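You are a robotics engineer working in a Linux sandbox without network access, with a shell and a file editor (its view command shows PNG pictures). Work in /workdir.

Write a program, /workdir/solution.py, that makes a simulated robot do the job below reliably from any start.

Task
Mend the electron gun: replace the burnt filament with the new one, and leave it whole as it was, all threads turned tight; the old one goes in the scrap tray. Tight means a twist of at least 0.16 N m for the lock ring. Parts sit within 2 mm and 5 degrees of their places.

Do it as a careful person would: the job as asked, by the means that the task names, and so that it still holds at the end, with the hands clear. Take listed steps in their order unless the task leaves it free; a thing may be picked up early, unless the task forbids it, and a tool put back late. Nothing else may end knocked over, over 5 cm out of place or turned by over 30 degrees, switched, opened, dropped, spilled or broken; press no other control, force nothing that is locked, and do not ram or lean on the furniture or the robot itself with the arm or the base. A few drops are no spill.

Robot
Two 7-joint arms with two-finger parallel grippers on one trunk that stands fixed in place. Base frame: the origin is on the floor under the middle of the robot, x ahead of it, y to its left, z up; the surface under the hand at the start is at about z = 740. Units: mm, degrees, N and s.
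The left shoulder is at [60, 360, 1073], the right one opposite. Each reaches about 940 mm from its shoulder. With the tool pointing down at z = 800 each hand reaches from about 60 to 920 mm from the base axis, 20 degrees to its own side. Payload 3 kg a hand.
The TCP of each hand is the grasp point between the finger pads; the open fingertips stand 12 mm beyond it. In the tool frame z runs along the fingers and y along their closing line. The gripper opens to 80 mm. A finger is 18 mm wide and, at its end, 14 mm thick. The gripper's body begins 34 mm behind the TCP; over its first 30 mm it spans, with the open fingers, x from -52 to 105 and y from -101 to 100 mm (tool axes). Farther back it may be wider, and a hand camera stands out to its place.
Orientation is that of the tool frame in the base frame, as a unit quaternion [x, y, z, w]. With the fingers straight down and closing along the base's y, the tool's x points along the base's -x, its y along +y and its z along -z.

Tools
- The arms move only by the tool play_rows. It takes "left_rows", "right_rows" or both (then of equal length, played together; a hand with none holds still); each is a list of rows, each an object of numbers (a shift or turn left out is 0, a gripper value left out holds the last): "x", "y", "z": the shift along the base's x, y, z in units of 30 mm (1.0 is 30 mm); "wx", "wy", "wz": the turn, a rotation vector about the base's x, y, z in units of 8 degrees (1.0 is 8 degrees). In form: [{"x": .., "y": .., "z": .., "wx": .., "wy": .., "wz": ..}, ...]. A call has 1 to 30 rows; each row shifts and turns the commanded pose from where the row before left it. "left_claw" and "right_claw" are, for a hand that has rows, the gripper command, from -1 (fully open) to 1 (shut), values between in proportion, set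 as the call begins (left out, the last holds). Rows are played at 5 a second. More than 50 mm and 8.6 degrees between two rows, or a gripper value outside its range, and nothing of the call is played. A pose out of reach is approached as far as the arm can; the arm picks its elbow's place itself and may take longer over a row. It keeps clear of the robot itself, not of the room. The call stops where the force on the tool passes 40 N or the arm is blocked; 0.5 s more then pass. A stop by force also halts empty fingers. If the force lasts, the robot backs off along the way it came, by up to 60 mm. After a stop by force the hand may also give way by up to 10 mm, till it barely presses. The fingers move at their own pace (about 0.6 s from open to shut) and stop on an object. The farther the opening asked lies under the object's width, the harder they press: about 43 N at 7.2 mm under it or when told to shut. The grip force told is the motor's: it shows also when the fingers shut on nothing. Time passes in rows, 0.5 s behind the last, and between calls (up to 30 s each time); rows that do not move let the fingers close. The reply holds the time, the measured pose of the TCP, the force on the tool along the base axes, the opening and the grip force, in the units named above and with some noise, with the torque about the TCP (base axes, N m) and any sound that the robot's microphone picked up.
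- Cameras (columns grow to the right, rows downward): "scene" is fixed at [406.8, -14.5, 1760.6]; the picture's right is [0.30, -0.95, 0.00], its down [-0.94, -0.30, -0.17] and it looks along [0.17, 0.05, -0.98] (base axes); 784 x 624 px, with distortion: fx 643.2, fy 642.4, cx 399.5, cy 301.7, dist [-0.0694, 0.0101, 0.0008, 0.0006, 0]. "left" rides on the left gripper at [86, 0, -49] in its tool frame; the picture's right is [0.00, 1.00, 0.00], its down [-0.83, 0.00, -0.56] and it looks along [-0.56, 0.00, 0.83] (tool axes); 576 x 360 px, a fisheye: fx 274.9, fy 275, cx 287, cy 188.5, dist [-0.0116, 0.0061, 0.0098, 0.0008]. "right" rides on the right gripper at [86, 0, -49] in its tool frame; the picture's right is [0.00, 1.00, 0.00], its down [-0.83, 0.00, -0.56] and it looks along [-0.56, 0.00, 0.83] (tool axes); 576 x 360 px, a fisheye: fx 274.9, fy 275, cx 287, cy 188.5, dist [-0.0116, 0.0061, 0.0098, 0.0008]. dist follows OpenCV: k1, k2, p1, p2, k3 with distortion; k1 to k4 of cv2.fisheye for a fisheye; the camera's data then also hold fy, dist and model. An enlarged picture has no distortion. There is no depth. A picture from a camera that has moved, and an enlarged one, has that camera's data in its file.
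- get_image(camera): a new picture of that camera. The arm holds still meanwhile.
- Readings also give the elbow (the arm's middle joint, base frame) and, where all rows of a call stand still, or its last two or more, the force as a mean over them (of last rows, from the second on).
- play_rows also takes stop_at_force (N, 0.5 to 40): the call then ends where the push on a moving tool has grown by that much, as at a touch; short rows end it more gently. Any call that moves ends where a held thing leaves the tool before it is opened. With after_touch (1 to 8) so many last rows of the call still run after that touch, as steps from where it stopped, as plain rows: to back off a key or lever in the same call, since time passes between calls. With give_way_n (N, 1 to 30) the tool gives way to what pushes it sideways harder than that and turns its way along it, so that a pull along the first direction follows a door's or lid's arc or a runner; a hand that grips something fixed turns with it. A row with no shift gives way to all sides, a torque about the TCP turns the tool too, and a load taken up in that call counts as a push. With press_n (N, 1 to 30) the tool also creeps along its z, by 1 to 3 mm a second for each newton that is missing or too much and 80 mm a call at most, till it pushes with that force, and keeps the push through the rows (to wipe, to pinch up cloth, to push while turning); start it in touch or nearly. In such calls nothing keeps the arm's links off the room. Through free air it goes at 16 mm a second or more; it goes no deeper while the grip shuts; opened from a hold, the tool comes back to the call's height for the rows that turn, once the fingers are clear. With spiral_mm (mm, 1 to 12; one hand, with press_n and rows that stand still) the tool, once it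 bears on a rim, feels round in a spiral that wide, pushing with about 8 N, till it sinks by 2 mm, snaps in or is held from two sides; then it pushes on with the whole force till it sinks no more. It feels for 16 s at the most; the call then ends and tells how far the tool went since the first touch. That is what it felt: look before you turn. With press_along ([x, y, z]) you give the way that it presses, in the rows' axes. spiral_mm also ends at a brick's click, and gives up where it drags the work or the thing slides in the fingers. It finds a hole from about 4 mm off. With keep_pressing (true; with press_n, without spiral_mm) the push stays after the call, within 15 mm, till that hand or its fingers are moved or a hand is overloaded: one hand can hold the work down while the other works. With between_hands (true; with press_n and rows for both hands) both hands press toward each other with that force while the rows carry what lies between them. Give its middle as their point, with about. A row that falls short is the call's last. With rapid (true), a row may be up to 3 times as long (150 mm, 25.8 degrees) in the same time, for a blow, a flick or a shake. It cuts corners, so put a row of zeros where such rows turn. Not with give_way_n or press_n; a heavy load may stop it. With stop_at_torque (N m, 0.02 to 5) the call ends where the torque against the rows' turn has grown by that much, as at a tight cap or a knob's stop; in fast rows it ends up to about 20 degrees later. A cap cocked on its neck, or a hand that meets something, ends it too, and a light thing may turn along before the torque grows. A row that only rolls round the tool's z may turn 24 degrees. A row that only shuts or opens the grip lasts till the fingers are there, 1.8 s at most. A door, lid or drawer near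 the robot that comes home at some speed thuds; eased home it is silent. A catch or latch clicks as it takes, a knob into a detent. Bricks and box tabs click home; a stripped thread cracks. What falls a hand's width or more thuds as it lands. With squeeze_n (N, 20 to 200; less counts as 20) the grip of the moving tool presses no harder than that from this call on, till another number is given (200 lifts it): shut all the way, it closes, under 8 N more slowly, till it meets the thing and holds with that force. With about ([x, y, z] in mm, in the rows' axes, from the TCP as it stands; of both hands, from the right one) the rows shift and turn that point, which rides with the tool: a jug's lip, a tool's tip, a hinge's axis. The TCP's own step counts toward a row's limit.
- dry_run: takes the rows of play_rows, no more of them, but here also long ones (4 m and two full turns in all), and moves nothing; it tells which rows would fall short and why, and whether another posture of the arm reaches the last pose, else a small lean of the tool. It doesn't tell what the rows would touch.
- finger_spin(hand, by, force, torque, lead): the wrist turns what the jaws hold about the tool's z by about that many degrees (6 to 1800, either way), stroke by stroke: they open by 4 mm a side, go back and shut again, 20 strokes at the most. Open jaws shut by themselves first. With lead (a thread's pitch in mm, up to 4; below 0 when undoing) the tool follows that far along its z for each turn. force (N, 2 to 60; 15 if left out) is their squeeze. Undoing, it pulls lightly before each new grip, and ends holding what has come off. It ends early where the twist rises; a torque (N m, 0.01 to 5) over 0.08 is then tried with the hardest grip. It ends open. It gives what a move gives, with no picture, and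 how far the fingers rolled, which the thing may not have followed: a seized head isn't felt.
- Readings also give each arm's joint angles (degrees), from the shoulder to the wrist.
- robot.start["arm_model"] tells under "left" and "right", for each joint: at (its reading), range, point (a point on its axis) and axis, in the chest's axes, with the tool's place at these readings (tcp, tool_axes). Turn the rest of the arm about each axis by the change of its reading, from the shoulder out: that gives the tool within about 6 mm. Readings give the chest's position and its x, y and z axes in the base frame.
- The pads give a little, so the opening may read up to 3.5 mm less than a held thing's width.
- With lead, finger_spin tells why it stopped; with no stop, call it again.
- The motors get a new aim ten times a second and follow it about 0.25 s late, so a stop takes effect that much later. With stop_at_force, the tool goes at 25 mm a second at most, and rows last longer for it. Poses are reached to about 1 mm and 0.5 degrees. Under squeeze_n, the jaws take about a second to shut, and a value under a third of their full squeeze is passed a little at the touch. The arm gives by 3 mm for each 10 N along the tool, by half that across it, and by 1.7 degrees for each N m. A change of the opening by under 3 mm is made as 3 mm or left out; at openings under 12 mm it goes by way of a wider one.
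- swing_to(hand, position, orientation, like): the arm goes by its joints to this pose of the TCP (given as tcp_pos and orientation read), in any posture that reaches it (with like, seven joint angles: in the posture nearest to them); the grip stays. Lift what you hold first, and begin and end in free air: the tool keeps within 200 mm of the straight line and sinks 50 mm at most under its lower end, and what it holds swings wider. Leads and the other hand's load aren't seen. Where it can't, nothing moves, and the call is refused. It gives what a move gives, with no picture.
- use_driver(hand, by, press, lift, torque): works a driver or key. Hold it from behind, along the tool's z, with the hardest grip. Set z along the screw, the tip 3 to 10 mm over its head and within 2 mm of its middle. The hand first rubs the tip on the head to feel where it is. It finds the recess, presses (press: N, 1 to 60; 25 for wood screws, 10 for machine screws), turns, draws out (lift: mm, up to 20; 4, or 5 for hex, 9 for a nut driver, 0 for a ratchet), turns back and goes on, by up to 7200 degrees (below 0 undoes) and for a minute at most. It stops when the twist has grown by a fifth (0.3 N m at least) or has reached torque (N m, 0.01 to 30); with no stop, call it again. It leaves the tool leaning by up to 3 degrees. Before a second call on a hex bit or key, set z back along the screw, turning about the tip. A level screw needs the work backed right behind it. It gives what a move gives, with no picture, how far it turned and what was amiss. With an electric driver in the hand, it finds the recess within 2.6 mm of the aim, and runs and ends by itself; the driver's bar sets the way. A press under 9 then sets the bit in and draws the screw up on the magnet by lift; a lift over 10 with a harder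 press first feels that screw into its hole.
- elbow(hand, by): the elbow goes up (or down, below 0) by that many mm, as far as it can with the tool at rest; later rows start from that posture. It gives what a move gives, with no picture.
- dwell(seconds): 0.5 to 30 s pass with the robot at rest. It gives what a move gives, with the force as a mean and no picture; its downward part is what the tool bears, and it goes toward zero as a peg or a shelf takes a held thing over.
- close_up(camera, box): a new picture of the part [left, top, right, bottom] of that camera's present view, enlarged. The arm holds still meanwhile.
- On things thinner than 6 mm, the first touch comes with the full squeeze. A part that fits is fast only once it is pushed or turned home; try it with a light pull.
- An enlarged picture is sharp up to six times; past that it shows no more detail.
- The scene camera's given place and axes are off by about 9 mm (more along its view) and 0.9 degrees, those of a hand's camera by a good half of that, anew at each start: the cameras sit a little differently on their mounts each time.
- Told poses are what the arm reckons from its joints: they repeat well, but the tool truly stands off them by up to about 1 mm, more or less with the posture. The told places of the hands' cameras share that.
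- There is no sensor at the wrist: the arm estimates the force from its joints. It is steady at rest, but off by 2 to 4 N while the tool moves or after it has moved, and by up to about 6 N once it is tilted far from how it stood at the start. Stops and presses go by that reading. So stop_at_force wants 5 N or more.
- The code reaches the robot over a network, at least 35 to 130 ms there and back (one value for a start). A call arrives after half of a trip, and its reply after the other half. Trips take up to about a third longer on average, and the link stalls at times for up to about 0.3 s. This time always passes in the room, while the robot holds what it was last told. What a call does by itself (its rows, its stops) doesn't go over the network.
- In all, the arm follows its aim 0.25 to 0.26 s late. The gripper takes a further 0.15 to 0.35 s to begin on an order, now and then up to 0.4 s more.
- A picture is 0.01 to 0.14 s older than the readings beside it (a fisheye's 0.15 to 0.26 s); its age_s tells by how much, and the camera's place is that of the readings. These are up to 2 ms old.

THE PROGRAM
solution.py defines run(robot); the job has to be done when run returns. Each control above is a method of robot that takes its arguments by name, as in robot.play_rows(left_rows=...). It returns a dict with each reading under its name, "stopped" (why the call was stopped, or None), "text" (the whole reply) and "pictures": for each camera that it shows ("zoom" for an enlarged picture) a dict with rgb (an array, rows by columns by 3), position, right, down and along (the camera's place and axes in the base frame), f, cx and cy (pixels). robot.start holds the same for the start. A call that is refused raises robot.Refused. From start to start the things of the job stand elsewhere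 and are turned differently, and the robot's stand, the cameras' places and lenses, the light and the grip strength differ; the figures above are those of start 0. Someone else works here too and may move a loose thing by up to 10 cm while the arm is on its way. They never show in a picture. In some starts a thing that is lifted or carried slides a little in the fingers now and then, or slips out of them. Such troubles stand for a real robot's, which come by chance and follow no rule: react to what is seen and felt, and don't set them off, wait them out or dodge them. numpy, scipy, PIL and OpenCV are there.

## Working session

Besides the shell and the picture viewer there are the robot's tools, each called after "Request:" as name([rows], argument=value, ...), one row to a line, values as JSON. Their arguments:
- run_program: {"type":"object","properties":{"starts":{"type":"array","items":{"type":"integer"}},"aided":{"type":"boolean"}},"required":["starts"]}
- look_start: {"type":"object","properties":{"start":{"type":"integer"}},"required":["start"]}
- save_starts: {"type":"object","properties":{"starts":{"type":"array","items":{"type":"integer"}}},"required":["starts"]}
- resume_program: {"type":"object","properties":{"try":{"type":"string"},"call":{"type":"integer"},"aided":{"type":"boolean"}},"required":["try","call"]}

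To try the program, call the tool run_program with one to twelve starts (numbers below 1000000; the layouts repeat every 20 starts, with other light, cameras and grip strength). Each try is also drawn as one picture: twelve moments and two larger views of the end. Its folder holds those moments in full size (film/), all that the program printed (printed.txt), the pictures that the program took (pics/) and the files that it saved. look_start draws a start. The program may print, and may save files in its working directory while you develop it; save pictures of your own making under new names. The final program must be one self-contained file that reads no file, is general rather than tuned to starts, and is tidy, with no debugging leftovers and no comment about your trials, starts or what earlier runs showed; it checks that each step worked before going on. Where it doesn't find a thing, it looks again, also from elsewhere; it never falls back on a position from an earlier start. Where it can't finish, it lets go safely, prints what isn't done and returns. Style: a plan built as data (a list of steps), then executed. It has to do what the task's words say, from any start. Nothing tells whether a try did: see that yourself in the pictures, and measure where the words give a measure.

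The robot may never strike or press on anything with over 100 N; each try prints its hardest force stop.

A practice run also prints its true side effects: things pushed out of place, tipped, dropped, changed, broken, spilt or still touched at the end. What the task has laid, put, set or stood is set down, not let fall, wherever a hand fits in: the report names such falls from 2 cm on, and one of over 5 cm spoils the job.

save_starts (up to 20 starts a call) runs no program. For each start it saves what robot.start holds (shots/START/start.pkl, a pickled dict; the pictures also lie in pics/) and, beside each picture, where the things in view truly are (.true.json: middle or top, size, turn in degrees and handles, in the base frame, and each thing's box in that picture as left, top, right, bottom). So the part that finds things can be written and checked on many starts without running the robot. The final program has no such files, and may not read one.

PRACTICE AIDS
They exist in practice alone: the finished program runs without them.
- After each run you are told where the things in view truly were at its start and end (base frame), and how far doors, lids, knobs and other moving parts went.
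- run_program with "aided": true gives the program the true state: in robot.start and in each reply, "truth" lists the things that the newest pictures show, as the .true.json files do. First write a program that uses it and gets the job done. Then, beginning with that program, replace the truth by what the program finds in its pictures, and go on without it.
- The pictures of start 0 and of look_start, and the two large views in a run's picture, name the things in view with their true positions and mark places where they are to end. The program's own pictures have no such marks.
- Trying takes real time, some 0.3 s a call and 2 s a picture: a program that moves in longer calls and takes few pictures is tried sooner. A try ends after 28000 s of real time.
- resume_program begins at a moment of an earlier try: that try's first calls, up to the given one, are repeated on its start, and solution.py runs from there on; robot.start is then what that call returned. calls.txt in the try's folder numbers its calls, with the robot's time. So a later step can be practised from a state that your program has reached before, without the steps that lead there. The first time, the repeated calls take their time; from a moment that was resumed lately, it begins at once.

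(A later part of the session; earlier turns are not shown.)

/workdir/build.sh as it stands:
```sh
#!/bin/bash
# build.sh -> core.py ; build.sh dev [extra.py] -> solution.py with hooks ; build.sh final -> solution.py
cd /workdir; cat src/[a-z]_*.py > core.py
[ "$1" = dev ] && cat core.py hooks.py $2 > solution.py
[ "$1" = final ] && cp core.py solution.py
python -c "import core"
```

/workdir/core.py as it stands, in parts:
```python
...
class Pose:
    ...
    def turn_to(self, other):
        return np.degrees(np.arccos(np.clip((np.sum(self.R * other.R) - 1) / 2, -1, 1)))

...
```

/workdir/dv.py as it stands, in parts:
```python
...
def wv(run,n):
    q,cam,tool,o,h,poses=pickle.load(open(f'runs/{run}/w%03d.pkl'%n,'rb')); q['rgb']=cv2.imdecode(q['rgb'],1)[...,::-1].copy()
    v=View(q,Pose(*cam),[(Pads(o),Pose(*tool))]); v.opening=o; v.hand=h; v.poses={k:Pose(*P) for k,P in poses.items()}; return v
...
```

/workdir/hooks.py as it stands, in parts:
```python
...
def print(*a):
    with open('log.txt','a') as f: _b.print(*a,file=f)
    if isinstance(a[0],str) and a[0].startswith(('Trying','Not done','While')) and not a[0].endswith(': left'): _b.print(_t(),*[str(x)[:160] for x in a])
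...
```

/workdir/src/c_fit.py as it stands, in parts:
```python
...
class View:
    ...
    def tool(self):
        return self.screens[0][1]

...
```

```bash
cd /workdir && cat src/g_job.py
```

```text
# ---------------------------------------------------------------- the job

TABLE_GUESS = 740.0
OUTLOOKS = [(0, 0), (50, 80), (-50, -70)]
RULED_OUT = 1e4
SURE, FAIR, FAINT = 0.38, 0.33, 0.25    # shares of a drawing's edges that one picture, a pair, or a second look must show
HOVER = 45.0                # from so high over a grasp the part is looked at
YAWS = np.arange(0, 360, 15.0)
THREAD = 5.0                # the lock ring's way along its thread
TWIST = 0.35                # N m, with a good margin over what counts as tight


def leans(best, step):
    """Leans of the tool in even steps from the best one, as far as the hand may ever go."""
    return [lean for lean in best + step * np.arange(-80, 81) if -56 < lean < 37]


class Job:
    """What is known of the work, and the skills that change it."""

    def __init__(self, robot):
        readings = dict(robot.start)
        self.arms = [Arm(robot, hand, readings) for hand in HANDS]
        self.arm = self.fitter = self.arms[0]   # the arm at work, and the one that works on the gun
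        self.table = self.socket = None
        self.poses = {}                         # of the parts that lie somewhere
        self.missing = {}                       # for each other part, the ground where it was last
        self.held = self.in_hand = None         # the part in the hand, and its pose in the tool's frame
        self.shares = {}                        # how well each part showed when it was last seen
        self.shunned = []                       # tool poses that have failed
        self.first = None                       # the first survey of the table
        self.vacated = []                       # shapes and poses of the parts in it
        self.outlooks = -1

    # ------------------------------------------------------------ moving

    def ground(self, points, but=None):
        heights = self.table.ground(points)
        for part, pose in self.poses.items():
            if part is not but:
                hull, middle = pose(part.shape.hull), pose(part.shape.middle)
                over = apart(points, middle) < apart(hull, middle).max() + 2
                heights[over] = np.maximum(heights[over], hull[:, 2].max())
        return heights

    def sunk(self, tools, points, but=None):
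        """For each pose of the tool, how deep some points that ride with it lie in the things around."""
        places = np.array([tool(points) for tool in tools])
        return (self.ground(places.reshape(-1, 3), but).reshape(len(tools), -1) - places[..., 2]).max(1)

    def choose(self, options, opening, but=None):
        """Of some (cost, tool pose) options, the best that has room and that the arm can take."""
        costs, tools = zip(*options)
        arm, costs = self.arm, np.array(costs, float)
        for points, margin, weight in ((finger_points(opening), 0.6, 10), (BODY_POINTS, 4, RULED_OUT),
                                       (finger_points(opening + 10) * [1.5, 1, 1], 0, 0.3),
                                       (BODY_POINTS * [1.15, 1.15, 1], 4, 0.05)):
            costs += weight * np.ceil(2 * np.maximum(self.sunk(tools, points, but) + margin, 0)) / 2
        costs += [2 * max(12 - arm.spare_reach(tool), 0) + RULED_OUT * (arm.spare_reach(tool) < -10)
                  + max(25 - arm.spare_roll(tool), 0) + 0.01 * max(90 - arm.spare_roll(tool), 0)
                  + 0.5 * max(10 - arm.wrist_bend(tool), 0) + 0.02 * tool.turn_to(arm.aim) for tool in tools]

        def like(pose, degrees):
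            return np.array([tool.turn_to(pose) < degrees and apart(tool.p, pose.p) < 15 for tool in tools])

        for pose in self.shunned:
            costs += 20 * like(pose, 20)
        while costs.min() < RULED_OUT / 2:
            best = tools[costs.argmin()]
            if arm.can_reach(best):
                return best
            costs += RULED_OUT * like(best, 11)
        raise Trouble(f"the {arm.hand} hand finds no way there")

    def travel(self, goal, opening=None):
        """Goes to a pose, over the things between but no higher than it takes. While a part is
        astray or the tool leans, it goes slowly and stops at a touch."""
        arm = self.arm
        points = [finger_points(arm.opening), finger_points(opening or arm.opening), BODY_POINTS]
        if self.held:
            points.append(self.in_hand(self.held.shape.hull))
        for floor in np.arange(self.table.z, HIGH, 8):
            up, over = (arm.pulled_in(Pose(level(pose.p, floor), pose.R)) if floor > pose.p[2] else pose
                        for pose in (arm.aim, goal))
            if self.sunk([up] + arm.leg(up, over, 20), np.concatenate(points)).max() < -10:
                break
        wary = bool(self.missing) or max(angle(pose.axis, -Z) for pose in (up, over)) > 8
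        step = 30 if self.held or wary else 45
        poses = arm.leg(up, over, step, 4 if wary else 8)
        if up is not arm.aim:
            poses = arm.leg(arm.aim, up, step) + [up] + poses
        if over is not goal:
            poses += [over] + arm.leg(over, goal, step / 2)
        if arm.play(poses, settle=not self.held, opening=opening, **({"stop_at_force": 18} if wary else {})):
            self.shunned.append(goal)
            raise Trouble(f"the {arm.hand} arm touched something on its way")

    def use(self, arm):
        if arm is not self.arm or arm.contorted:
            self.arm.withdraw()
            self.arm = arm

    def arm_for(self, place, wanted):
        if wanted.reaches(place):
            return wanted
        return min(self.arms, key=lambda arm: apart(arm.shoulder, place))

    # ------------------------------------------------------------ looking

    def survey(self):
        """Maps the table from above."""
        back, aside = OUTLOOKS[self.outlooks % len(OUTLOOKS)]
        views = {}
        for arm in self.arms[::-1]:
            self.use(arm)
            arm.climb(HIGH)
            for x, y, lean in ((400, 120, -15), (560, 250, 0)):
                arm.move(Pose(np.array([x - back, 50 + arm.side * (y + aside), HIGH]), downward(0, lean)), 45, settle=True)
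                if arm.mount is None:
                    arm.calibrate()
                arm.grip(30)
                views[arm, x] = arm.overview()
        survey = Survey(list(views.values()), self.table.z if self.table else TABLE_GUESS)
        self.table = Table(survey, self.socket.p if self.socket else survey.gun())
        for part, pose in self.poses.items():
            self.table.explain(pose(part.shape.middle), part.shape.size + 12)

    def close_up(self, point, radius, but=None):
        screens = [(part.shape, pose) for part, pose in self.poses.items() if part is not but]
        screens += [(GUN, self.socket)] if self.socket else []
        return self.arm.close_up(point, radius, [screen for screen in screens if apart(screen[1].p, point) < 100])

    def two_views(self, point, radius, opening):
        """Close-ups of a point from two sides."""
        views = []
        for _ in range(2):
            options = []
            for R in (downward(yaw, lean) for yaw in YAWS for lean in (0, -20, 15)):
                for height in (55, 80, 110):
                    tool = Pose(point - height * R[:, 2], R)
                    sight = point + np.outer(np.arange(0.2, 1, 0.1), tool(self.arm.mount.p) - point)
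                    cost = 0.2 * height + 0.3 * angle(R[:, 2], -Z) + 30 * (self.ground(sight) > sight[:, 2] + 10).any()
                    options.append((cost + sum(max(85 - tool.turn_to(view.tool), 0) for view in views), tool))
            self.travel(self.choose(options, opening + 10), opening)
            views.append(self.close_up(point, radius))
        return views

    def possible(self, part, pose):
        """Whether a part can lie so: on the table, on something low or on the gun, and not inside the gun."""
        lowest = pose(part.shape.hull)[:, 2].min() - self.table.z
        if self.socket is None:
            return True
        body = self.socket.inverse()(pose(part.shape.body) + 2 * Z)
        highest = GUN_HEIGHT + 35 if apart(pose.p, self.socket.p) < 30 else 30
        return -3 < lowest < highest and GUN.inside(body).mean() < 0.05

    def accept(self, part, fit, views, least):
        """Notes where a part lies, if a fit is good enough."""
        if fit.share < least or not self.possible(part, fit.pose):
            return False
        pose = fit_spin(part.shape, fit.pose, views).pose if part.shape.rods else fit.pose
        if part.two_sided and pose.tilt > 90:
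            pose = pose @ Pose(Z * part.shape.top, turn(X, 180))
        self.poses[part], self.shares[part] = pose, fit.share
        self.missing.pop(part, None)
        self.table.explain(pose(part.shape.middle), part.shape.size + 12)
        return True

    def confirm(self, part):
        """Looks whether a part lies as it is thought to, and notes it as missing if not."""
        guess = self.poses[part]
        middle = guess(part.shape.middle)
        views = [self.close_up(middle, part.shape.size + 13, but=part)]
        fit = fit_near(part.shape, guess, views)
        as_seen = part in self.shares and apart(fit.pose.p, guess.p) < 2 and angle(fit.pose.axis, guess.axis) < 4
        if self.accept(part, fit, views, FAINT if as_seen else SURE):
            return True
        del self.poses[part]
        self.missing[part] = level(middle, guess(part.shape.hull)[:, 2].min())
        return False

    def examine(self, part, ground):
        """Looks for a part that lies any way up at some place."""
        self.use(self.arm_for(ground, self.arm))
        try:
            views = self.two_views(ground + Z * (part.shape.middle[2] + 6), part.shape.size + 22, part.opening)
        except Trouble as trouble:
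            print(f"Looking for the {part.name}: {trouble}")
            self.recover()
            return False
        fit = fit_any_way(part.shape, ground, views, lambda pose: self.possible(part, pose))
        if part.shape is FILAMENT and fit.shown:
            dark = np.mean([view.shade(FILAMENT, fit.pose) for view in views]) < 0.45
            if dark != (part is BURNT_FILAMENT):
                return False
        return self.accept(part, fit, views, FAIR)

    def known_things(self):
        return [(part.shape, pose) for part, pose in self.poses.items()]

    def hiding_places(self):
        """Places on the gun's stand and in the tray, where colours tell little."""
        foot = level(self.socket.p, self.table.z)
        return [*(foot + 37 * ring_points(8) + 24 * Z), *(foot + 66 * ring_points(12) + 10 * Z),
                *self.table.tray(grid(30, 15, 0, 15)[::2] + TRAY_FLOOR * Z)]

    def search(self, part):
        """Finds a missing part: where it was last, or else wherever it may be on the table."""
        last = self.missing[part]
        if self.examine(part, last):
            return
        self.survey()
        hiding = sorted(self.hiding_places(), key=lambda place: apart(place, last))[:14]
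        places = self.table.likely_places(part, self.known_things() + self.vacated, self.first)
        if not any(self.examine(part, place) for place in places + hiding):
            raise Trouble(f"the {part.name} is nowhere to be seen")

    def find(self, part):
        if part not in self.poses or not self.confirm(part):
            self.search(part)

    def check_grip(self):
        if self.arm.opening < 3:
            raise Trouble(f"the {self.held.name} has left the hand")

    def held_well(self):
        """Measures how the part sits in the hand, and tells whether it can go on the gun like that."""
        self.check_grip()
        part, arm = self.held, self.arm
        view = arm.close_up((arm.tcp @ self.in_hand)(part.shape.middle), part.shape.size + 12)
        view = view.within(view.tool)
        fit = fit_held(part.shape, self.in_hand, view)
        if fit.share < FAIR:
            return False
        self.in_hand = fit_spin(part.shape, fit.pose, [view]).pose if part.shape.rods else fit.pose
        fingertips = self.in_hand.inverse()(finger_points(arm.opening))[:, 2].min()
        return (angle(self.in_hand.axis, -Z) < 8 and fingertips > 0.3 - part.spare
                and abs(arm.opening - part.width) < 4)

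    def seat(self, part):
        return self.socket.shifted(Z * part.seat)

    def on_gun(self, part, over_seat):
        """Whether a part sits straight on the gun, at most so high over its seat."""
        pose, seat = self.poses[part], self.seat(part)
        return apart(pose.p, seat.p) < 2 and pose.tilt < 4 and -2 < pose.p[2] - seat.p[2] < over_seat

    # ------------------------------------------------------------ handling

    def grasps(self, part):
        """Options to grip a part across its axis, as nearly from its top as can be."""
        pose = self.poses[part]
        if min(pose.tilt, 180 - pose.tilt) < 5:
            pins = heading(pose.R[:, 0]) if part.shape.rods else 0
            ways = [(pins + yaw, lean, 5 * (bool(part.shape.rods) and yaw % 180 not in (30, 150)))
                    for yaw in YAWS for lean in leans(0, 5)]
        else:
            ways = [(heading(side * pose.axis), lean, 0) for side in (1, -1) for lean in leans(-side * pose.tilt, 2)]
        for yaw, lean, cost in ways:
            R = downward(yaw, lean)
            askew = angle(-R[:, 2], pose.axis)
            for extra, (depth, raised) in enumerate(((part.depth, 0), (9, 0), (9, 1.5), (9, 3))):
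                yield (cost + askew + 10 * (askew > 6) + 2.5 * extra,
                       Pose(pose(Z * part.band) - depth * R[:, 2] + raised * Z, R))

    def straddle(self, part):
        """Brings the open fingers round a part. Tells whether it was there."""
        arm = self.arm
        grasp = self.choose(self.grasps(part), part.opening, but=part)
        for _ in range(3):
            self.travel(grasp.shifted(Z * HOVER), part.opening)
            if not self.confirm(part):
                return False
            grasp = self.choose(self.grasps(part), part.opening, but=part)
            if grasp.turn_to(arm.aim) < 12:
                break
        else:
            self.travel(grasp.shifted(Z * HOVER))
        arm.move(grasp.shifted(Z * 35))
        if arm.feel(grasp) and arm.tcp.p[2] > grasp.p[2] + 2.5:
            self.shunned.append(grasp)
            raise Trouble(f"the fingers met something beside the {part.name}")
        return True

    def unscrew(self, part):
        """Undoes a straddled part by one bout. Tells whether it is off its thread, and held."""
        arm = self.arm
        if not self.on_gun(part, THREAD - 1):
            arm.grip(0)
            if not arm.feel(arm.aim.shifted(8 * Z)):
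                return True
            arm.grip(part.opening)
            arm.rise(-2)
        if "come off" in arm.spin(by=-620, force=25, lead=-part.pitch):
            return True
        arm.grip(part.opening)
        return False

    def pick(self, part):
        arm = self.arm
        if not self.straddle(part):
            return
        in_hand = arm.tcp.inverse() @ self.poses[part]
        if part.pitch and self.on_gun(part, part.entry) and not self.unscrew(part):
            return
        arm.grip(0)
        if not part.width - 5 < arm.opening < 2 * part.shape.radius + 3:
            arm.grip(part.opening)
            raise Trouble(f"the fingers missed the {part.name}")
        del self.poses[part], self.shares[part]
        self.held, self.in_hand = part, in_hand.shifted(-Y * in_hand(Z * part.band)[1])
        arm.rise(self.sunk([arm.aim], self.in_hand(part.shape.hull))[0] + 18, 8)

    def release(self):
        """Opens the fingers, backs off and looks how the part has settled."""
        self.check_grip()
        part, self.held = self.held, None
        self.poses[part] = self.arm.tcp @ self.in_hand
        self.arm.grip(part.opening)
        self.arm.rise(HOVER, 15, settle=True)
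        self.find(part)

    def placings(self, place):
        """Options to stand the held part on some place: upright if it can be, else on its side."""
        hull, middle = self.in_hand(self.held.shape.hull), self.in_hand(self.held.shape.middle)
        axis = self.in_hand.axis
        for lean in leans(-np.degrees(np.arctan2(axis[0], -axis[2])), 3):
            R = downward(0, lean)
            tilt, depth = angle(R @ axis, Z), (hull @ R[2]).min()
            for yaw in YAWS:
                R = downward(yaw, lean)
                # A part that will need another grip lies best across the arm's way to it.
                across = 10 * abs(np.cos(np.radians(yaw - heading(place - self.arm.shoulder))))
                yield tilt if tilt < 42 else 50 + abs(tilt - 90) + across, Pose(place - level(R @ middle, depth), R)

    def set_down(self, place, leeway=4.0):
        goal = self.choose(self.placings(place), self.held.opening)
        self.travel(goal.shifted(Z * 18))
        self.check_grip()
        if self.arm.feel(goal.shifted(-Z), 6) and self.arm.tcp.p[2] > goal.p[2] + leeway:
            self.shunned.append(goal)
            raise Trouble(f"the {self.held.name} touched something too early")
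        self.release()

    def free_place(self, need, arms):
        """A place near the hand with so much free mat round it, well within reach of some arms."""
        distance = self.table.survey.distance
        room = np.minimum(self.table.room(), distance(self.socket.p) - 100)
        for part, pose in self.poses.items():
            room = np.minimum(room, distance(pose.p) - part.shape.size - 60 * (part is NEW_FILAMENT))
        for tool in self.shunned:
            room = np.minimum(room, distance(tool.p))
        score = 10 * np.minimum(room, need) - distance(self.arm.tcp.p) - 10 * np.maximum(330 - Survey.PLACES[..., 0], 0)
        for arm in arms:
            score -= 10 * np.maximum(distance(arm.shoulder) - 780 + need, 0)
        return level(Survey.PLACES[np.unravel_index(score.argmax(), score.shape)], self.table.z)

    def fetch(self, part, arm, upright):
        """Gets a part into some hand: by way of the table if it has to change hands or be turned up."""
        for _ in range(14):
            if not self.held:
                if part not in self.poses:
                    self.search(part)
                at_gun = apart(self.poses[part].p, self.socket.p) < 20
                self.use(self.fitter if at_gun else self.arm_for(self.poses[part].p, arm))
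                self.pick(part)
                continue
            well = self.held_well()
            if self.arm is arm and (well or not upright):
                return
            self.set_down(self.free_place(80 if well else 130, {self.arm, arm}))
        raise Trouble(f"the {part.name} cannot be got into the hand the right way up")

    # ------------------------------------------------------------ the steps

    def find_things(self):
        self.socket, self.poses = None, {}
        self.arm.withdraw()
        self.outlooks += 1
        self.survey()
        gun = self.table.survey.gun()
        self.fitter = self.arm_for(gun, self.arms[0])
        self.use(self.fitter)
        self.poses[COVER] = Pose(gun + Z * (GUN_HEIGHT + COVER.seat))
        self.travel(self.choose(self.grasps(COVER), COVER.opening, but=COVER).shifted(Z * HOVER), COVER.opening)
        if not self.confirm(COVER) and not self.examine(COVER, self.missing[COVER]):
            raise Trouble("the gun is not where it seemed to be")
        self.socket = Pose(self.poses[COVER].p - Z * COVER.seat)
        self.table.survey.z = self.socket.p[2] - GUN_HEIGHT
        self.table = Table(self.table.survey, self.socket.p)
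        self.first, self.vacated = self.table.survey, [(COVER.shape, self.poses[COVER]), (RING.shape, self.seat(RING))]
        places = self.table.likely_places(NEW_FILAMENT, self.vacated)
        if not places:
            raise Trouble("the new filament is not in sight")
        self.poses[NEW_FILAMENT] = Pose(places[0] - Z * FILAMENT.hull[:, 2].min())
        self.poses.update({part: self.seat(part) for part in (BURNT_FILAMENT, SPACER, CUP, RING)})

    def lay_aside(self, part):
        self.fetch(part, self.fitter, upright=False)
        self.set_down(self.free_place(60, {self.arm}))
        if apart(self.poses[part].p, self.socket.p) < 70:
            raise Trouble(f"the {part.name} is still at the gun")

    def look_at_tray(self):
        self.travel(Pose(self.table.tray.p + [-25, 0, 140], downward(0)))
        self.arm.rise(0, settle=True)
        self.table.tray = Survey([self.arm.overview()], self.table.z).tray()

    def scrap(self, part):
        self.fetch(part, self.arm_for(self.table.tray.p, self.fitter), upright=False)
        self.look_at_tray()
        self.set_down(self.table.tray(TRAY_FLOOR * Z))
        self.look_at_tray()
        hull = self.poses[part](part.shape.hull)
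        if self.table.over_tray(hull).max() > 0 or hull[:, 2].min() > self.table.z + TRAY_FLOOR + 5:
            raise Trouble(f"the {part.name} does not lie in the tray")

    def find_socket(self):
        self.use(self.fitter)
        views = self.two_views(self.socket.p, 34, NEW_FILAMENT.opening)
        for view in views:
            del view.screens[1:]
        top = fit_near(SOCKET, self.socket, views)
        holes = fit_spin(SOCKET, Pose(top.pose.p), views)
        if min(top.share, holes.share) < FAIR:
            raise Trouble("the socket's holes are not to be seen")
        pose = refine(SOCKET, holes.pose, views, [1, 1, 1, 0.01, 0.01, 3], details=True)
        self.socket = Pose(pose.p, turn(Z, heading(pose.R[:, 0])))

    def seatings(self, part):
        for spin in (0, 180) if part.shape.rods else YAWS:
            yield 0, Pose(self.seat(part).p, self.socket.R @ turn(Z, spin)) @ self.in_hand.inverse()

    def put_on(self, part):
        self.fetch(part, self.fitter, upright=True)
        arm = self.arm
        goal = self.choose(self.seatings(part), part.opening)
        clear = Z * (self.sunk([goal], self.in_hand(np.r_[part.shape.hull, [[0, 0, 0]]]))[0] + 12)
        self.travel(goal.shifted(clear))
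        if not self.held_well():
            raise Trouble(f"the {part.name} has shifted in the hand")
        goal = self.choose(self.seatings(part), part.opening)
        self.travel(goal.shifted(clear))
        for aside in (np.zeros(3), *(1.3 * ring_points(6)[[0, 3, 1, 4, 2, 5]])):
            arm.play([Pose(level(goal.p + aside, arm.aim.p[2]), goal.R)])
            arm.feel(goal.shifted(aside - 2 * Z), 7)
            self.check_grip()
            if arm.tcp.p[2] - goal.p[2] < part.entry:
                break
            arm.rise(4)
        else:
            raise Trouble(f"the {part.name} does not go on")
        self.release()
        if not self.on_gun(part, part.entry if part.pitch else 1.5):
            raise Trouble(f"the {part.name} does not sit in its place")

    def tighten(self, part):
        if self.held or part not in self.poses or not self.on_gun(part, part.entry):
            self.put_on(part)
        if not self.straddle(part):
            raise Trouble(f"the {part.name} is not on the gun")
        stopped = ""
        for _ in range(5):
            stopped = stopped or self.arm.spin(by=1800, force=20, lead=part.pitch, torque=TWIST)
        self.arm.grip(part.opening)
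        self.arm.rise(HOVER, 15, settle=True)
        self.find(part)
        if not self.on_gun(part, 1.5):
            self.pick(part)
            raise Trouble(f"the {part.name} has not gone down its thread")
        if "rose to the torque" not in stopped:
            raise Trouble(f"the {part.name} is not tight")

    def stand_clear(self):
        for arm in self.arms:
            arm.withdraw()

    # ------------------------------------------------------------ mishaps

    def recover(self):
        """Backs off after a mishap, and notes a part that has left the hand."""
        arm = self.arm
        arm.climb(min(arm.aim.p[2] + 35, HIGH), 12)
        if self.held and arm.opening < 3:
            part, self.held = self.held, None
            over_gun = apart(arm.tcp.p, self.socket.p) < 20
            self.missing[part] = self.seat(part).p if over_gun else level(arm.tcp.p, self.table.z)

    def let_go(self):
        """Leaves the work safely: what is held is set down, and the hands go clear."""
        for _ in range(3):
            try:
                self.recover()
                if self.held:
                    self.set_down(self.free_place(60, {self.arm}), leeway=20)
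                return self.stand_clear()
            except Trouble as trouble:
                print(f"While letting go: {trouble}")
```

```bash
cd /workdir && cat src/h_plan.py hooks.py inj.py t17.py dv.py lg.sh
```

```text
# ---------------------------------------------------------------- the plan

PLAN = [
    ("find the gun, the scrap tray and the new filament", Job.find_things),
    ("take off the dust cover", Job.lay_aside, COVER),
    ("unscrew the lock ring and take it off", Job.lay_aside, RING),
    ("take off the grid cup", Job.lay_aside, CUP),
    ("take off the spacer ring", Job.lay_aside, SPACER),
    ("put the burnt filament in the scrap tray", Job.scrap, BURNT_FILAMENT),
    ("find the holes of the socket", Job.find_socket),
    ("plug in the new filament", Job.put_on, NEW_FILAMENT),
    ("put back the spacer ring", Job.put_on, SPACER),
    ("put back the grid cup", Job.put_on, CUP),
    ("put back the lock ring", Job.put_on, RING),
    ("turn the lock ring tight", Job.tighten, RING),
    ("put back the dust cover", Job.put_on, COVER),
    ("take the hands clear", Job.stand_clear),
]
ATTEMPTS = 7


def carry_out(job, words, skill, *parts):
    """Tries a step until its own checks pass."""
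    for attempt in range(ATTEMPTS):
        try:
            if attempt:
                job.recover()
            skill(job, *parts)
            job.shunned.clear()
            return True
        except Trouble as trouble:
            print(f"Trying to {words}: {trouble}")
    return False


def run(robot):
    job = Job(robot)
    for index, step in enumerate(PLAN):
        if not carry_out(job, *step):
            job.let_go()
            print("Not done: " + "; ".join(words for words, *_ in PLAN[index:]))
            return
        print(f"Done: {step[0]}")


# ================= development hooks (not part of the final program)
import pickle as _pk, time as _time
np.set_printoptions(precision=1,suppress=True,linewidth=200)
_S={'n':0,'job':None}
import builtins as _b
def print(*a):
    with open('log.txt','a') as f: _b.print(*a,file=f)
    if isinstance(a[0],str) and a[0].startswith(('Trying','Not done','While')) and not a[0].endswith(': left'): _b.print(_t(),*[str(x)[:160] for x in a])
def _t(): return '%6.1f'%_S['job'].arms[0].readings['clock']
def _wrap(cls,name):
    def deco(f):
        old=getattr(cls,name) if cls else globals()[name]
        def new(*a,**k): return f(old,*a,**k)
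        setattr(cls,name,new) if cls else globals().__setitem__(name,new)
    return deco
@_wrap(Job,'__init__')
def _(old,s,r): old(s,r); _S['job']=s
@_wrap(Arm,'call')
def _(old,s,c,**k):
    r=old(s,c,**k)
    if c not in('get_image','close_up'):
        extra=[x for x in r['text'].split('\n') if not x.startswith(('left_','right_','chest','clock','stopped','stops so')) and 'joints allow' not in x]
        if extra or r['stopped']: print(_t(),'    !',c,(r['stopped'] or '')[:70],extra,s.tcp.p,s.opening,r[s.hand+'_force'])
    return r
@_wrap(Arm,'view')
def _(old,s,p,*a):
    v=old(s,p,*a); _S['n']+=1; q=dict(p); q['rgb']=cv2.imencode('.png',p['rgb'][...,::-1])[1]
    _pk.dump((q,(v.camera.p,v.camera.R),(v.tool.p,v.tool.R),s.opening,s.hand,{k.name:(P.p,P.R) for k,P in _S['job'].poses.items()}),open('w%03d.pkl'%_S['n'],'wb'))
    return v
@_wrap(Arm,'can_reach')
def _(old,s,g):
    r=old(s,g)
    if not r: print(_t(),'    cannot reach',g.p,_ori(g),round(s.spare_reach(g)),round(s.spare_roll(g)))
    return r
def _ori(g): return 'yaw %.0f lean %.0f'%(heading(g.R[:,1])-90,np.degrees(np.arctan2(-g.R[2,0],-g.R[2,2])))
def _tr(name):
    for t in _S['job'].arms[0].readings.get('truth',[]):
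        if t['name']==name: return 'truth %s %s'%(t['centre'],t['tilt'])
    return ''
@_wrap(None,'fit_mount')
def _(old,*a):
    f=old(*a); print(_t(),'  mount w%d'%_S['n'],f.pose.p,round(f.share,2)); return f
@_wrap(Survey,'spots')
def _(old,s,*a):
    r=old(s,*a); print(_t(),'  spots w%d'%_S['n'],[(round(float(x),2),p[:2].tolist()) for x,p in r]); return r
@_wrap(Survey,'tray')
def _(old,s):
    r=old(s); print(_t(),'  tray w%d'%_S['n'],r.p,round(heading(r.R[:,0])),_tr('scrap tray')); return r
@_wrap(Job,'accept')
def _(old,s,part,fit,views,least):
    r=old(s,part,fit,views,least); P=s.poses[part] if r else fit.pose
    print(_t(),'  %s w%d x%d'%('saw' if r else 'NO',_S['n'],len(views)),part.name,P(part.shape.middle),'tilt %.1f share %.2f'%(P.tilt,fit.share),
          'spin %.0f shade %.2f'%(heading(P.R[:,0]),views[0].shade(FILAMENT,P)) if part.shape.rods and fit.due else '',_tr(part.name)); return r
@_wrap(None,'fit_held')
def _(old,sh,g,v):
    f=old(sh,g,v); _S['held']=f.share,f.pose(sh.middle)-g(sh.middle); return f
@_wrap(Job,'held_well')
def _(old,s):
    r=old(s); H=s.in_hand
    print(_t(),'  held w%d'%_S['n'],s.held.name,r,H(Z*s.held.band),'askew %.1f share %.2f'%(angle(H.axis,-Z),_S['held'][0]),'moved',_S['held'][1],'w',s.arm.opening,'spin %.0f'%heading(H.R[:,0]) if s.held.shape.rods else ''); return r
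@_wrap(Arm,'feel')
def _(old,s,g,*a):
    r=old(s,g,*a); print(_t(),'  feel',s.hand,g.p,_ori(g),'touch' if r else '','off',s.tcp.p-g.p,'j7',s.readings[s.hand+'_joint angles'][6]); return r
@_wrap(None,'fit_spin')
def _(old,sh,*a):
    f=old(sh,*a); _S['spin']=f.share; return f
_fs=Job.find_socket
def _find_socket(s):
    try: _fs(s)
    finally: print(_t(),'  socket w%d'%_S['n'],s.socket.p,'spin %.1f share %.2f'%(heading(s.socket.R[:,0]),_S['spin']))
PLAN=[(w,_find_socket if f is _fs else f,*p) for w,f,*p in PLAN]

# ---- dev: injected drops
import random as _r
_I={'rng':None,'done':set(),'step':None}
_co=carry_out
def carry_out(job,words,*a):
    if _I['rng'] is None: _I['rng']=_r.Random(float(job.arms[0].told_mount.p.sum()+job.arms[0].lens['rgb'].sum())+_SEED)
    _I['step']=words; _I['armed']=_I['rng'].random()<_PROB.get(words.split()[-1],0.5)
    return _co(job,words,*a)
_SEED=0; _PROB={}
@_wrap(Job,'travel')
def _(old,s,goal,opening=None):
    if not (s.held and _I['armed'] and apart(goal.p,s.arm.aim.p)>60): return old(s,goal,opening)
    _I['armed']=False; arm=s.arm; R=_I['rng']; got=[]
    arm.play=lambda poses,**k: got.extend(poses)
    old(s,goal,opening); del arm.play
    k=R.randrange(len(got)); 
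    near=[i for i,p in enumerate(got) if apart(p.p,s.socket.p)<90]
    if near and R.random()<0.5: k=R.choice(near)
    k=min(k,len(got)-2)
    if k: arm.play(got[:k])
    arm.play(got[k:k+3],opening=s.held.width+12); arm.grip(0)
    arm.call('dwell',seconds=2); arm.call('get_image',camera='scene')
    print('INJ drop',s.held.name,'at',got[k].p-s.socket.p,_tr(s.held.name))
    arm.aim=arm.tcp
    raise Trouble('left')
from dv import *
import re,sys
PARTS={p.name:p for p in (NEW_FILAMENT,BURNT_FILAMENT,SPACER,CUP,RING,COVER)}
for s in (81,82,83,86,88,93,94):
    run=f'016_start{s}'; L=open(f'runs/{run}/log.txt').read().split('\n')
    sv=[(i,int(m[1])) for i,l in enumerate(L) if (m:=re.search(r'spots w(\d+)',l)) and i>12]
    first=Survey([wv(run,n) for n in (3,4,7,8)],740); gun=level(first.gun(),824); 
    c=wv(run,10).poses['dust cover'].p; gun=level(c,824)
    vac=[(COVER.shape,Pose(gun+7*Z)),(RING.shape,Pose(gun-9*Z))]
    print(s,'first',[p[:2].tolist() for p in Table(first,gun).likely_places(NEW_FILAMENT,vac)])
    for i,n in sv:
        vs=[wv(run,n-k) for k in (3,2,1,0)]; vs.sort(key=lambda v:v.hand)
        nxt=next(l for l in L[i+1:] if ' x2 ' in l or 'Not done' in l); 
        m=re.search(r'x2 (.*?) \[',nxt)
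        if not m: continue
        part=PARTS[m[1]]; same=np.linalg.norm(vs[0].tool.p-first.views[0].tool.p)<5
        S=Survey(vs,740); T=Table(S,gun); known=[(PARTS[k].shape,P) for k,P in vs[-1].poses.items()]
        for sh,P in known: T.explain(P(sh.middle),sh.size+12)
        inj=[l for l in L[:i] if 'INJ' in l][-1]
        print('  ',n,part.name,'same' if same else '',[p[:2].astype(int).tolist() for p in T.likely_places(part,known+vac,first if same else None)],inj.split('truth')[-1][-28:])
import pickle,glob,cv2,numpy as np
def load(f):
    if '*' in f: f=sorted(glob.glob(f))[0]
    p,r=pickle.load(open(f,'rb'))
    if p['rgb'].ndim<3: p['rgb']=cv2.imdecode(p['rgb'],1)[...,::-1].copy()
    return p,r
def sheet(ims,name='tmp/a.png',n=4,s=400):
    ims=[cv2.resize(i,(s,s),interpolation=cv2.INTER_AREA) for i in ims]
    while len(ims)%n: ims.append(ims[0]*0)
    cv2.imwrite(name,np.vstack([np.hstack(ims[k:k+n]) for k in range(0,len(ims),n)])[...,::-1])
from core import *
MOUNT=Pose(np.array([86,0,-49.]),np.array([[0,1,0],[-.8275,0,-.5615],[-.5615,0,.8275]]).T)
def told(p): return Pose(np.array(p['position'],float),Rotation.from_matrix(np.array([p['right'],p['down'],p['along']]).T).as_matrix())
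def draw(view,items,gamma=0.7,k=1,**which):
    im=(255*(view.rgb/255.)**gamma).astype('uint8'); im=cv2.resize(im,None,fx=k,fy=k,interpolation=cv2.INTER_CUBIC)
    for shape,pose in items:
        e=trace(shape,pose,view,**which)
        for u in e.pixels: cv2.circle(im,tuple(np.round(((u+.5)*k-.5)*16).astype(int)),12,(255,0,255),-1,cv2.LINE_AA,4)
    return im
np.set_printoptions(precision=2,suppress=True,linewidth=160)

_M={}
def mount(run,h='right'):
    if (run,h) not in _M:
        p,r=load(f'{run}/*fing30.pkl' if '010' in run else f'{run}/*{h}fing24.pkl'); _M[run,h]=fit_mount(View(p,MOUNT),r[h+'_gripper_width']).pose
    return _M[run,h]
def view(run,name,h='right'):
    p,r=load(f'{run}/*_{name}.pkl'); T=told(p)@MOUNT.inverse()
    return View(p,T@mount(run,h),[(Pads(r[h+'_gripper_width']),T)]),T,{t['name']:t for t in r.get('truth',[])}
import json
def truth(s):
    T={}
    for f in glob.glob(f'shots/{s%20}/**/*.true.json',recursive=True):
        j=json.load(open(f)); j=j if isinstance(j,list) else j.get('things',j)
        for t in j: T[t['name']]=t
    return T
def wv(run,n):
    q,cam,tool,o,h,poses=pickle.load(open(f'runs/{run}/w%03d.pkl'%n,'rb')); q['rgb']=cv2.imdecode(q['rgb'],1)[...,::-1].copy()
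    v=View(q,Pose(*cam),[(Pads(o),Pose(*tool))]); v.opening=o; v.hand=h; v.poses={k:Pose(*P) for k,P in poses.items()}; return v
def told_mount(v): return v.tool.inverse()@told(v.picture)
#!/bin/bash
# lg.sh run t0 t1
awk -v a=$2 -v b=$3 '{ if ($1+0>0) t=$1+0; if (t>=a && t<=b) print }' runs/$1/log.txt | grep -v -E "tray w|mount" | sed -E 's/ +/ /g; s/; the commanded.*//; s/play_rows stopped in//; s/the force on the tool//' | cut -c1-${4:-150}
```

```bash
cd /workdir && ./build.sh && time python t17.py 2>&1 | cut -c1-260
```

```text
81 first [[654.0, -69.0], [945.0, 312.0], [861.0, -84.0], [891.0, 267.0]]
   32 spacer ring  []  [-722.0, -464.0, 16.0] 90
   50 spacer ring  []  [-722.0, -464.0, 16.0] 90
   78 spacer ring same [[819, -96], [789, -87], [729, -198], [822, -144]]  [-722.0, -464.0, 16.0] 90
   103 spacer ring  [[813, -207]]  [-722.0, -464.0, 16.0] 90
   112 spacer ring  []  [-722.0, -464.0, 16.0] 90
   121 spacer ring same [[804, -213], [825, -132], [924, -138], [759, -204]]  [-722.0, -464.0, 16.0] 90
   130 spacer ring  []  [-722.0, -464.0, 16.0] 90
   139 spacer ring  []  [-722.0, -464.0, 16.0] 90
   148 spacer ring same [[816, -159], [801, -207], [825, -129], [756, -198]]  [-722.0, -464.0, 16.0] 90
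   157 spacer ring  []  [-722.0, -464.0, 16.0] 90
   166 spacer ring  []  [-722.0, -464.0, 16.0] 90
   175 spacer ring same [[825, -126], [753, -198], [810, -180], [804, -213]]  [-722.0, -464.0, 16.0] 90
   184 spacer ring  []  [-722.0, -464.0, 16.0] 90
   193 spacer ring  []  [-722.0, -464.0, 16.0] 90
   202 spacer ring same [[831, -108], [798, -87], [816, -153], [750, -201]]  [-722.0, -464.0, 16.0] 90
   211 spacer ring  [[813, -210]]  [-722.0, -464.0, 16.0] 90
   220 spacer ring  []  [-722.0, -464.0, 16.0] 90
   229 spacer ring same [[828, -123], [810, -192], [924, -138], [816, -159]]  [-722.0, -464.0, 16.0] 90
   238 spacer ring  [[813, -210]]  [-722.0, -464.0, 16.0] 90
   247 spacer ring  []  [-722.0, -464.0, 16.0] 90
   256 spacer ring same [[831, -114], [816, -159], [807, -189], [723, -183]]  [-722.0, -464.0, 16.0] 90
   265 spacer ring  []  [-722.0, -464.0, 16.0] 90
   274 spacer ring  []  [-722.0, -464.0, 16.0] 90
   283 spacer ring same [[825, -123], [753, -198], [804, -213], [723, -165]]  [-722.0, -464.0, 16.0] 90
   292 spacer ring  [[813, -210]]  [-722.0, -464.0, 16.0] 90
   301 spacer ring  []  [-722.0, -464.0, 16.0] 90
   310 spacer ring same [[723, -192], [801, -87], [831, -111], [807, -204]]  [-722.0, -464.0, 16.0] 90
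   319 spacer ring  []  [-722.0, -464.0, 16.0] 90
   328 spacer ring  []  [-722.0, -464.0, 16.0] 90
   349 spacer ring same [[828, -126], [804, -207], [810, -174], [723, -177]]  [-722.0, -464.0, 16.0] 90
   386 spacer ring  []  [-722.0, -464.0, 16.0] 90
82 first [[525.0, -33.0], [783.0, -204.0], [789.0, -150.0], [840.0, 186.0]]
   22 lock ring  [[456, 96], [702, -222], [747, -195]]  [457.0, 97.0, 748.0] 0
   35 grid cup  [[312, 150], [1005, 708], [576, 141], [357, -519]]  [457.0, 97.0, 748.0] 0
   52 burnt filament same [[627, -135], [699, -84], [675, -210], [885, -246], [561, 108], [900, -306], [561, 78], [630, 159]]  [702.0, -163.0, 755.0] 144
   84 spacer ring  [[519, 81], [702, -222], [750, -192]]  [523.0, 83.0, 744.0] 0
   102 lock ring  [[708, -216], [747, -192]]  [504.0, -179.0, 27.0] 90
   129 lock ring same [[699, -102], [522, -24], [741, -150], [642, -141], [708, -219], [747, -195]]  [504.0, -179.0, 27.0] 90
   163 lock ring  [[711, -219], [750, -195]]  [504.0, -179.0, 27.0] 90
   197 lock ring  [[708, -216], [747, -192]]  [504.0, -179.0, 27.0] 90
   231 lock ring same [[696, -99], [741, -174], [519, -24], [684, -204], [708, -219]]  [504.0, -179.0, 27.0] 90
   265 lock ring  [[702, -222], [741, -198]]  [504.0, -179.0, 27.0] 90
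   299 lock ring  [[705, -219], [747, -192]]  [504.0, -179.0, 27.0] 90
83 first [[525.0, -99.0], [687.0, 501.0], [663.0, 108.0], [666.0, 207.0]]
   43 spacer ring  [[438, 174]]  [439.0, 185.0, 744.0] 180
   57 grid cup  [[336, 228], [612, 153], [528, 237], [975, -225]]  [336.0, 219.0, 756.0] 162
   69 grid cup same [[336, 219], [519, -93], [672, 57], [633, 63], [528, 237], [525, 147], [672, 228]]  [336.0, 219.0, 756.0] 162
   77 grid cup  [[339, 225], [933, -420], [612, 240], [687, 495]]  [336.0, 219.0, 756.0] 162
   85 grid cup  [[336, 228], [612, 153], [525, 237], [975, -216]]  [336.0, 219.0, 756.0] 162
   97 grid cup same [[336, 219], [519, -93], [630, 63], [597, -36], [528, 237], [528, 150], [957, -408]]  [336.0, 219.0, 756.0] 162
   105 grid cup  [[339, 225], [930, -420], [612, 240], [687, 498]]  [336.0, 219.0, 756.0] 162
86 first [[426.0, -126.0], [783.0, -246.0], [978.0, 474.0], [783.0, -216.0]]
   33 grid cup  [[951, 612], [786, -246], [525, -45], [789, 138]]  [552.0, 129.0, 760.0] 98
   39 grid cup  [[555, 135], [525, 42], [981, 261], [357, 615]]  [552.0, 129.0, 760.0] 98
88 first [[534.0, 48.0], [741.0, -132.0], [738.0, -99.0], [930.0, 468.0]]
   24 grid cup  [[879, 414], [882, -456], [936, -459], [852, -192]]  [462.0, 108.0, 756.0] 162
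   32 grid cup  [[468, 114], [528, 105], [525, 189], [306, -465]]  [462.0, 108.0, 756.0] 162
   49 burnt filament same [[621, 30], [960, -369], [960, -417], [690, -75], [513, 111], [510, 159], [516, 189]]  [625.0, 35.0, 752.0] 30
   130 burnt filament  [[510, 141], [516, 189], [849, -219], [513, 111]]  [625.0, 35.0, 752.0] 30
   154 burnt filament  [[621, 33], [516, 108], [189, 336], [510, 159]]  [625.0, 35.0, 752.0] 30
93 first [[492.0, -147.0], [726.0, -159.0], [717.0, 231.0], [723.0, -129.0]]
   17 dust cover  [[330, -21], [804, -198]]  [333.0, -25.0, 754.0] 180
   32 lock ring  [[411, 54]]  [414.0, 56.0, 748.0] 180
   47 grid cup same [[498, 81], [696, -312], [738, -315], [951, 618], [699, -189], [525, -42], [231, 615], [525, 42]]  [505.0, 84.0, 760.0] 98
   53 grid cup  [[522, -42], [834, -225], [717, 225], [720, -126]]  [505.0, 84.0, 760.0] 98
94 first [[453.0, -168.0], [918.0, -189.0], [690.0, -3.0], [975.0, -282.0]]
   17 dust cover  [[270, 141]]  [272.0, 143.0, 754.0] 180
   40 spacer ring  [[546, -108]] ring at [ -1.2 -53.2  37.9] 
   76 spacer ring same [[492, -141], [969, -480], [969, -447], [966, -402]] ring at [ -1.2 -53.2  37.9] 
   98 new filament  [[576, -129], [942, -498], [693, 39], [699, 69]] t at [ -69.2 -160.8   16.4] 
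real	0m43.350s
user	0m42.909s
sys	0m2.020s
```

```bash
cd /workdir && cat > t18.py <<'E'
from dv import *
def chg(a,b):
    A,B=(np.sqrt(cv2.GaussianBlur(v.rgb.astype(np.float32),(0,0),1)+8) for v in (a,b))
    B=B*np.median(A/B,(0,1))
    k=np.ones((5,5),np.uint8)
    d=np.maximum(np.maximum(A-cv2.dilate(B,k),cv2.erode(B,k)-A),0)
    return np.linalg.norm(d,axis=2)/np.median(A)
ims=[]
for run,n in (('016_start82',52),('016_start81',78),('016_start88',49)):
    first=[wv(run,k) for k in (3,4,7,8)]; vs=[wv(run,n-k) for k in (3,2,1,0)]; vs.sort(key=lambda v:v.hand)
    for i in (2,):
        a,b=vs[i],first[i]; d=chg(a,b); print(np.linalg.norm(a.tool.p-b.tool.p),a.tool.turn_to(b.tool),np.percentile(d,[50,90,99]))
        ims.append(np.hstack([b.rgb,a.rgb,np.dstack([np.clip(d*1000,0,255).astype('uint8')]*3)]))
cv2.imwrite('tmp/a.png',np.vstack(ims)[...,::-1])
E
python t18.py
```

```text
2.4166160849048843 0.25714642966457335 [0.   0.02 0.72]
1.0608386090090995 0.24116943190678622 [0.   0.02 0.85]
1.231963856573127 0.38431874548136313 [0.   0.03 0.85]
```

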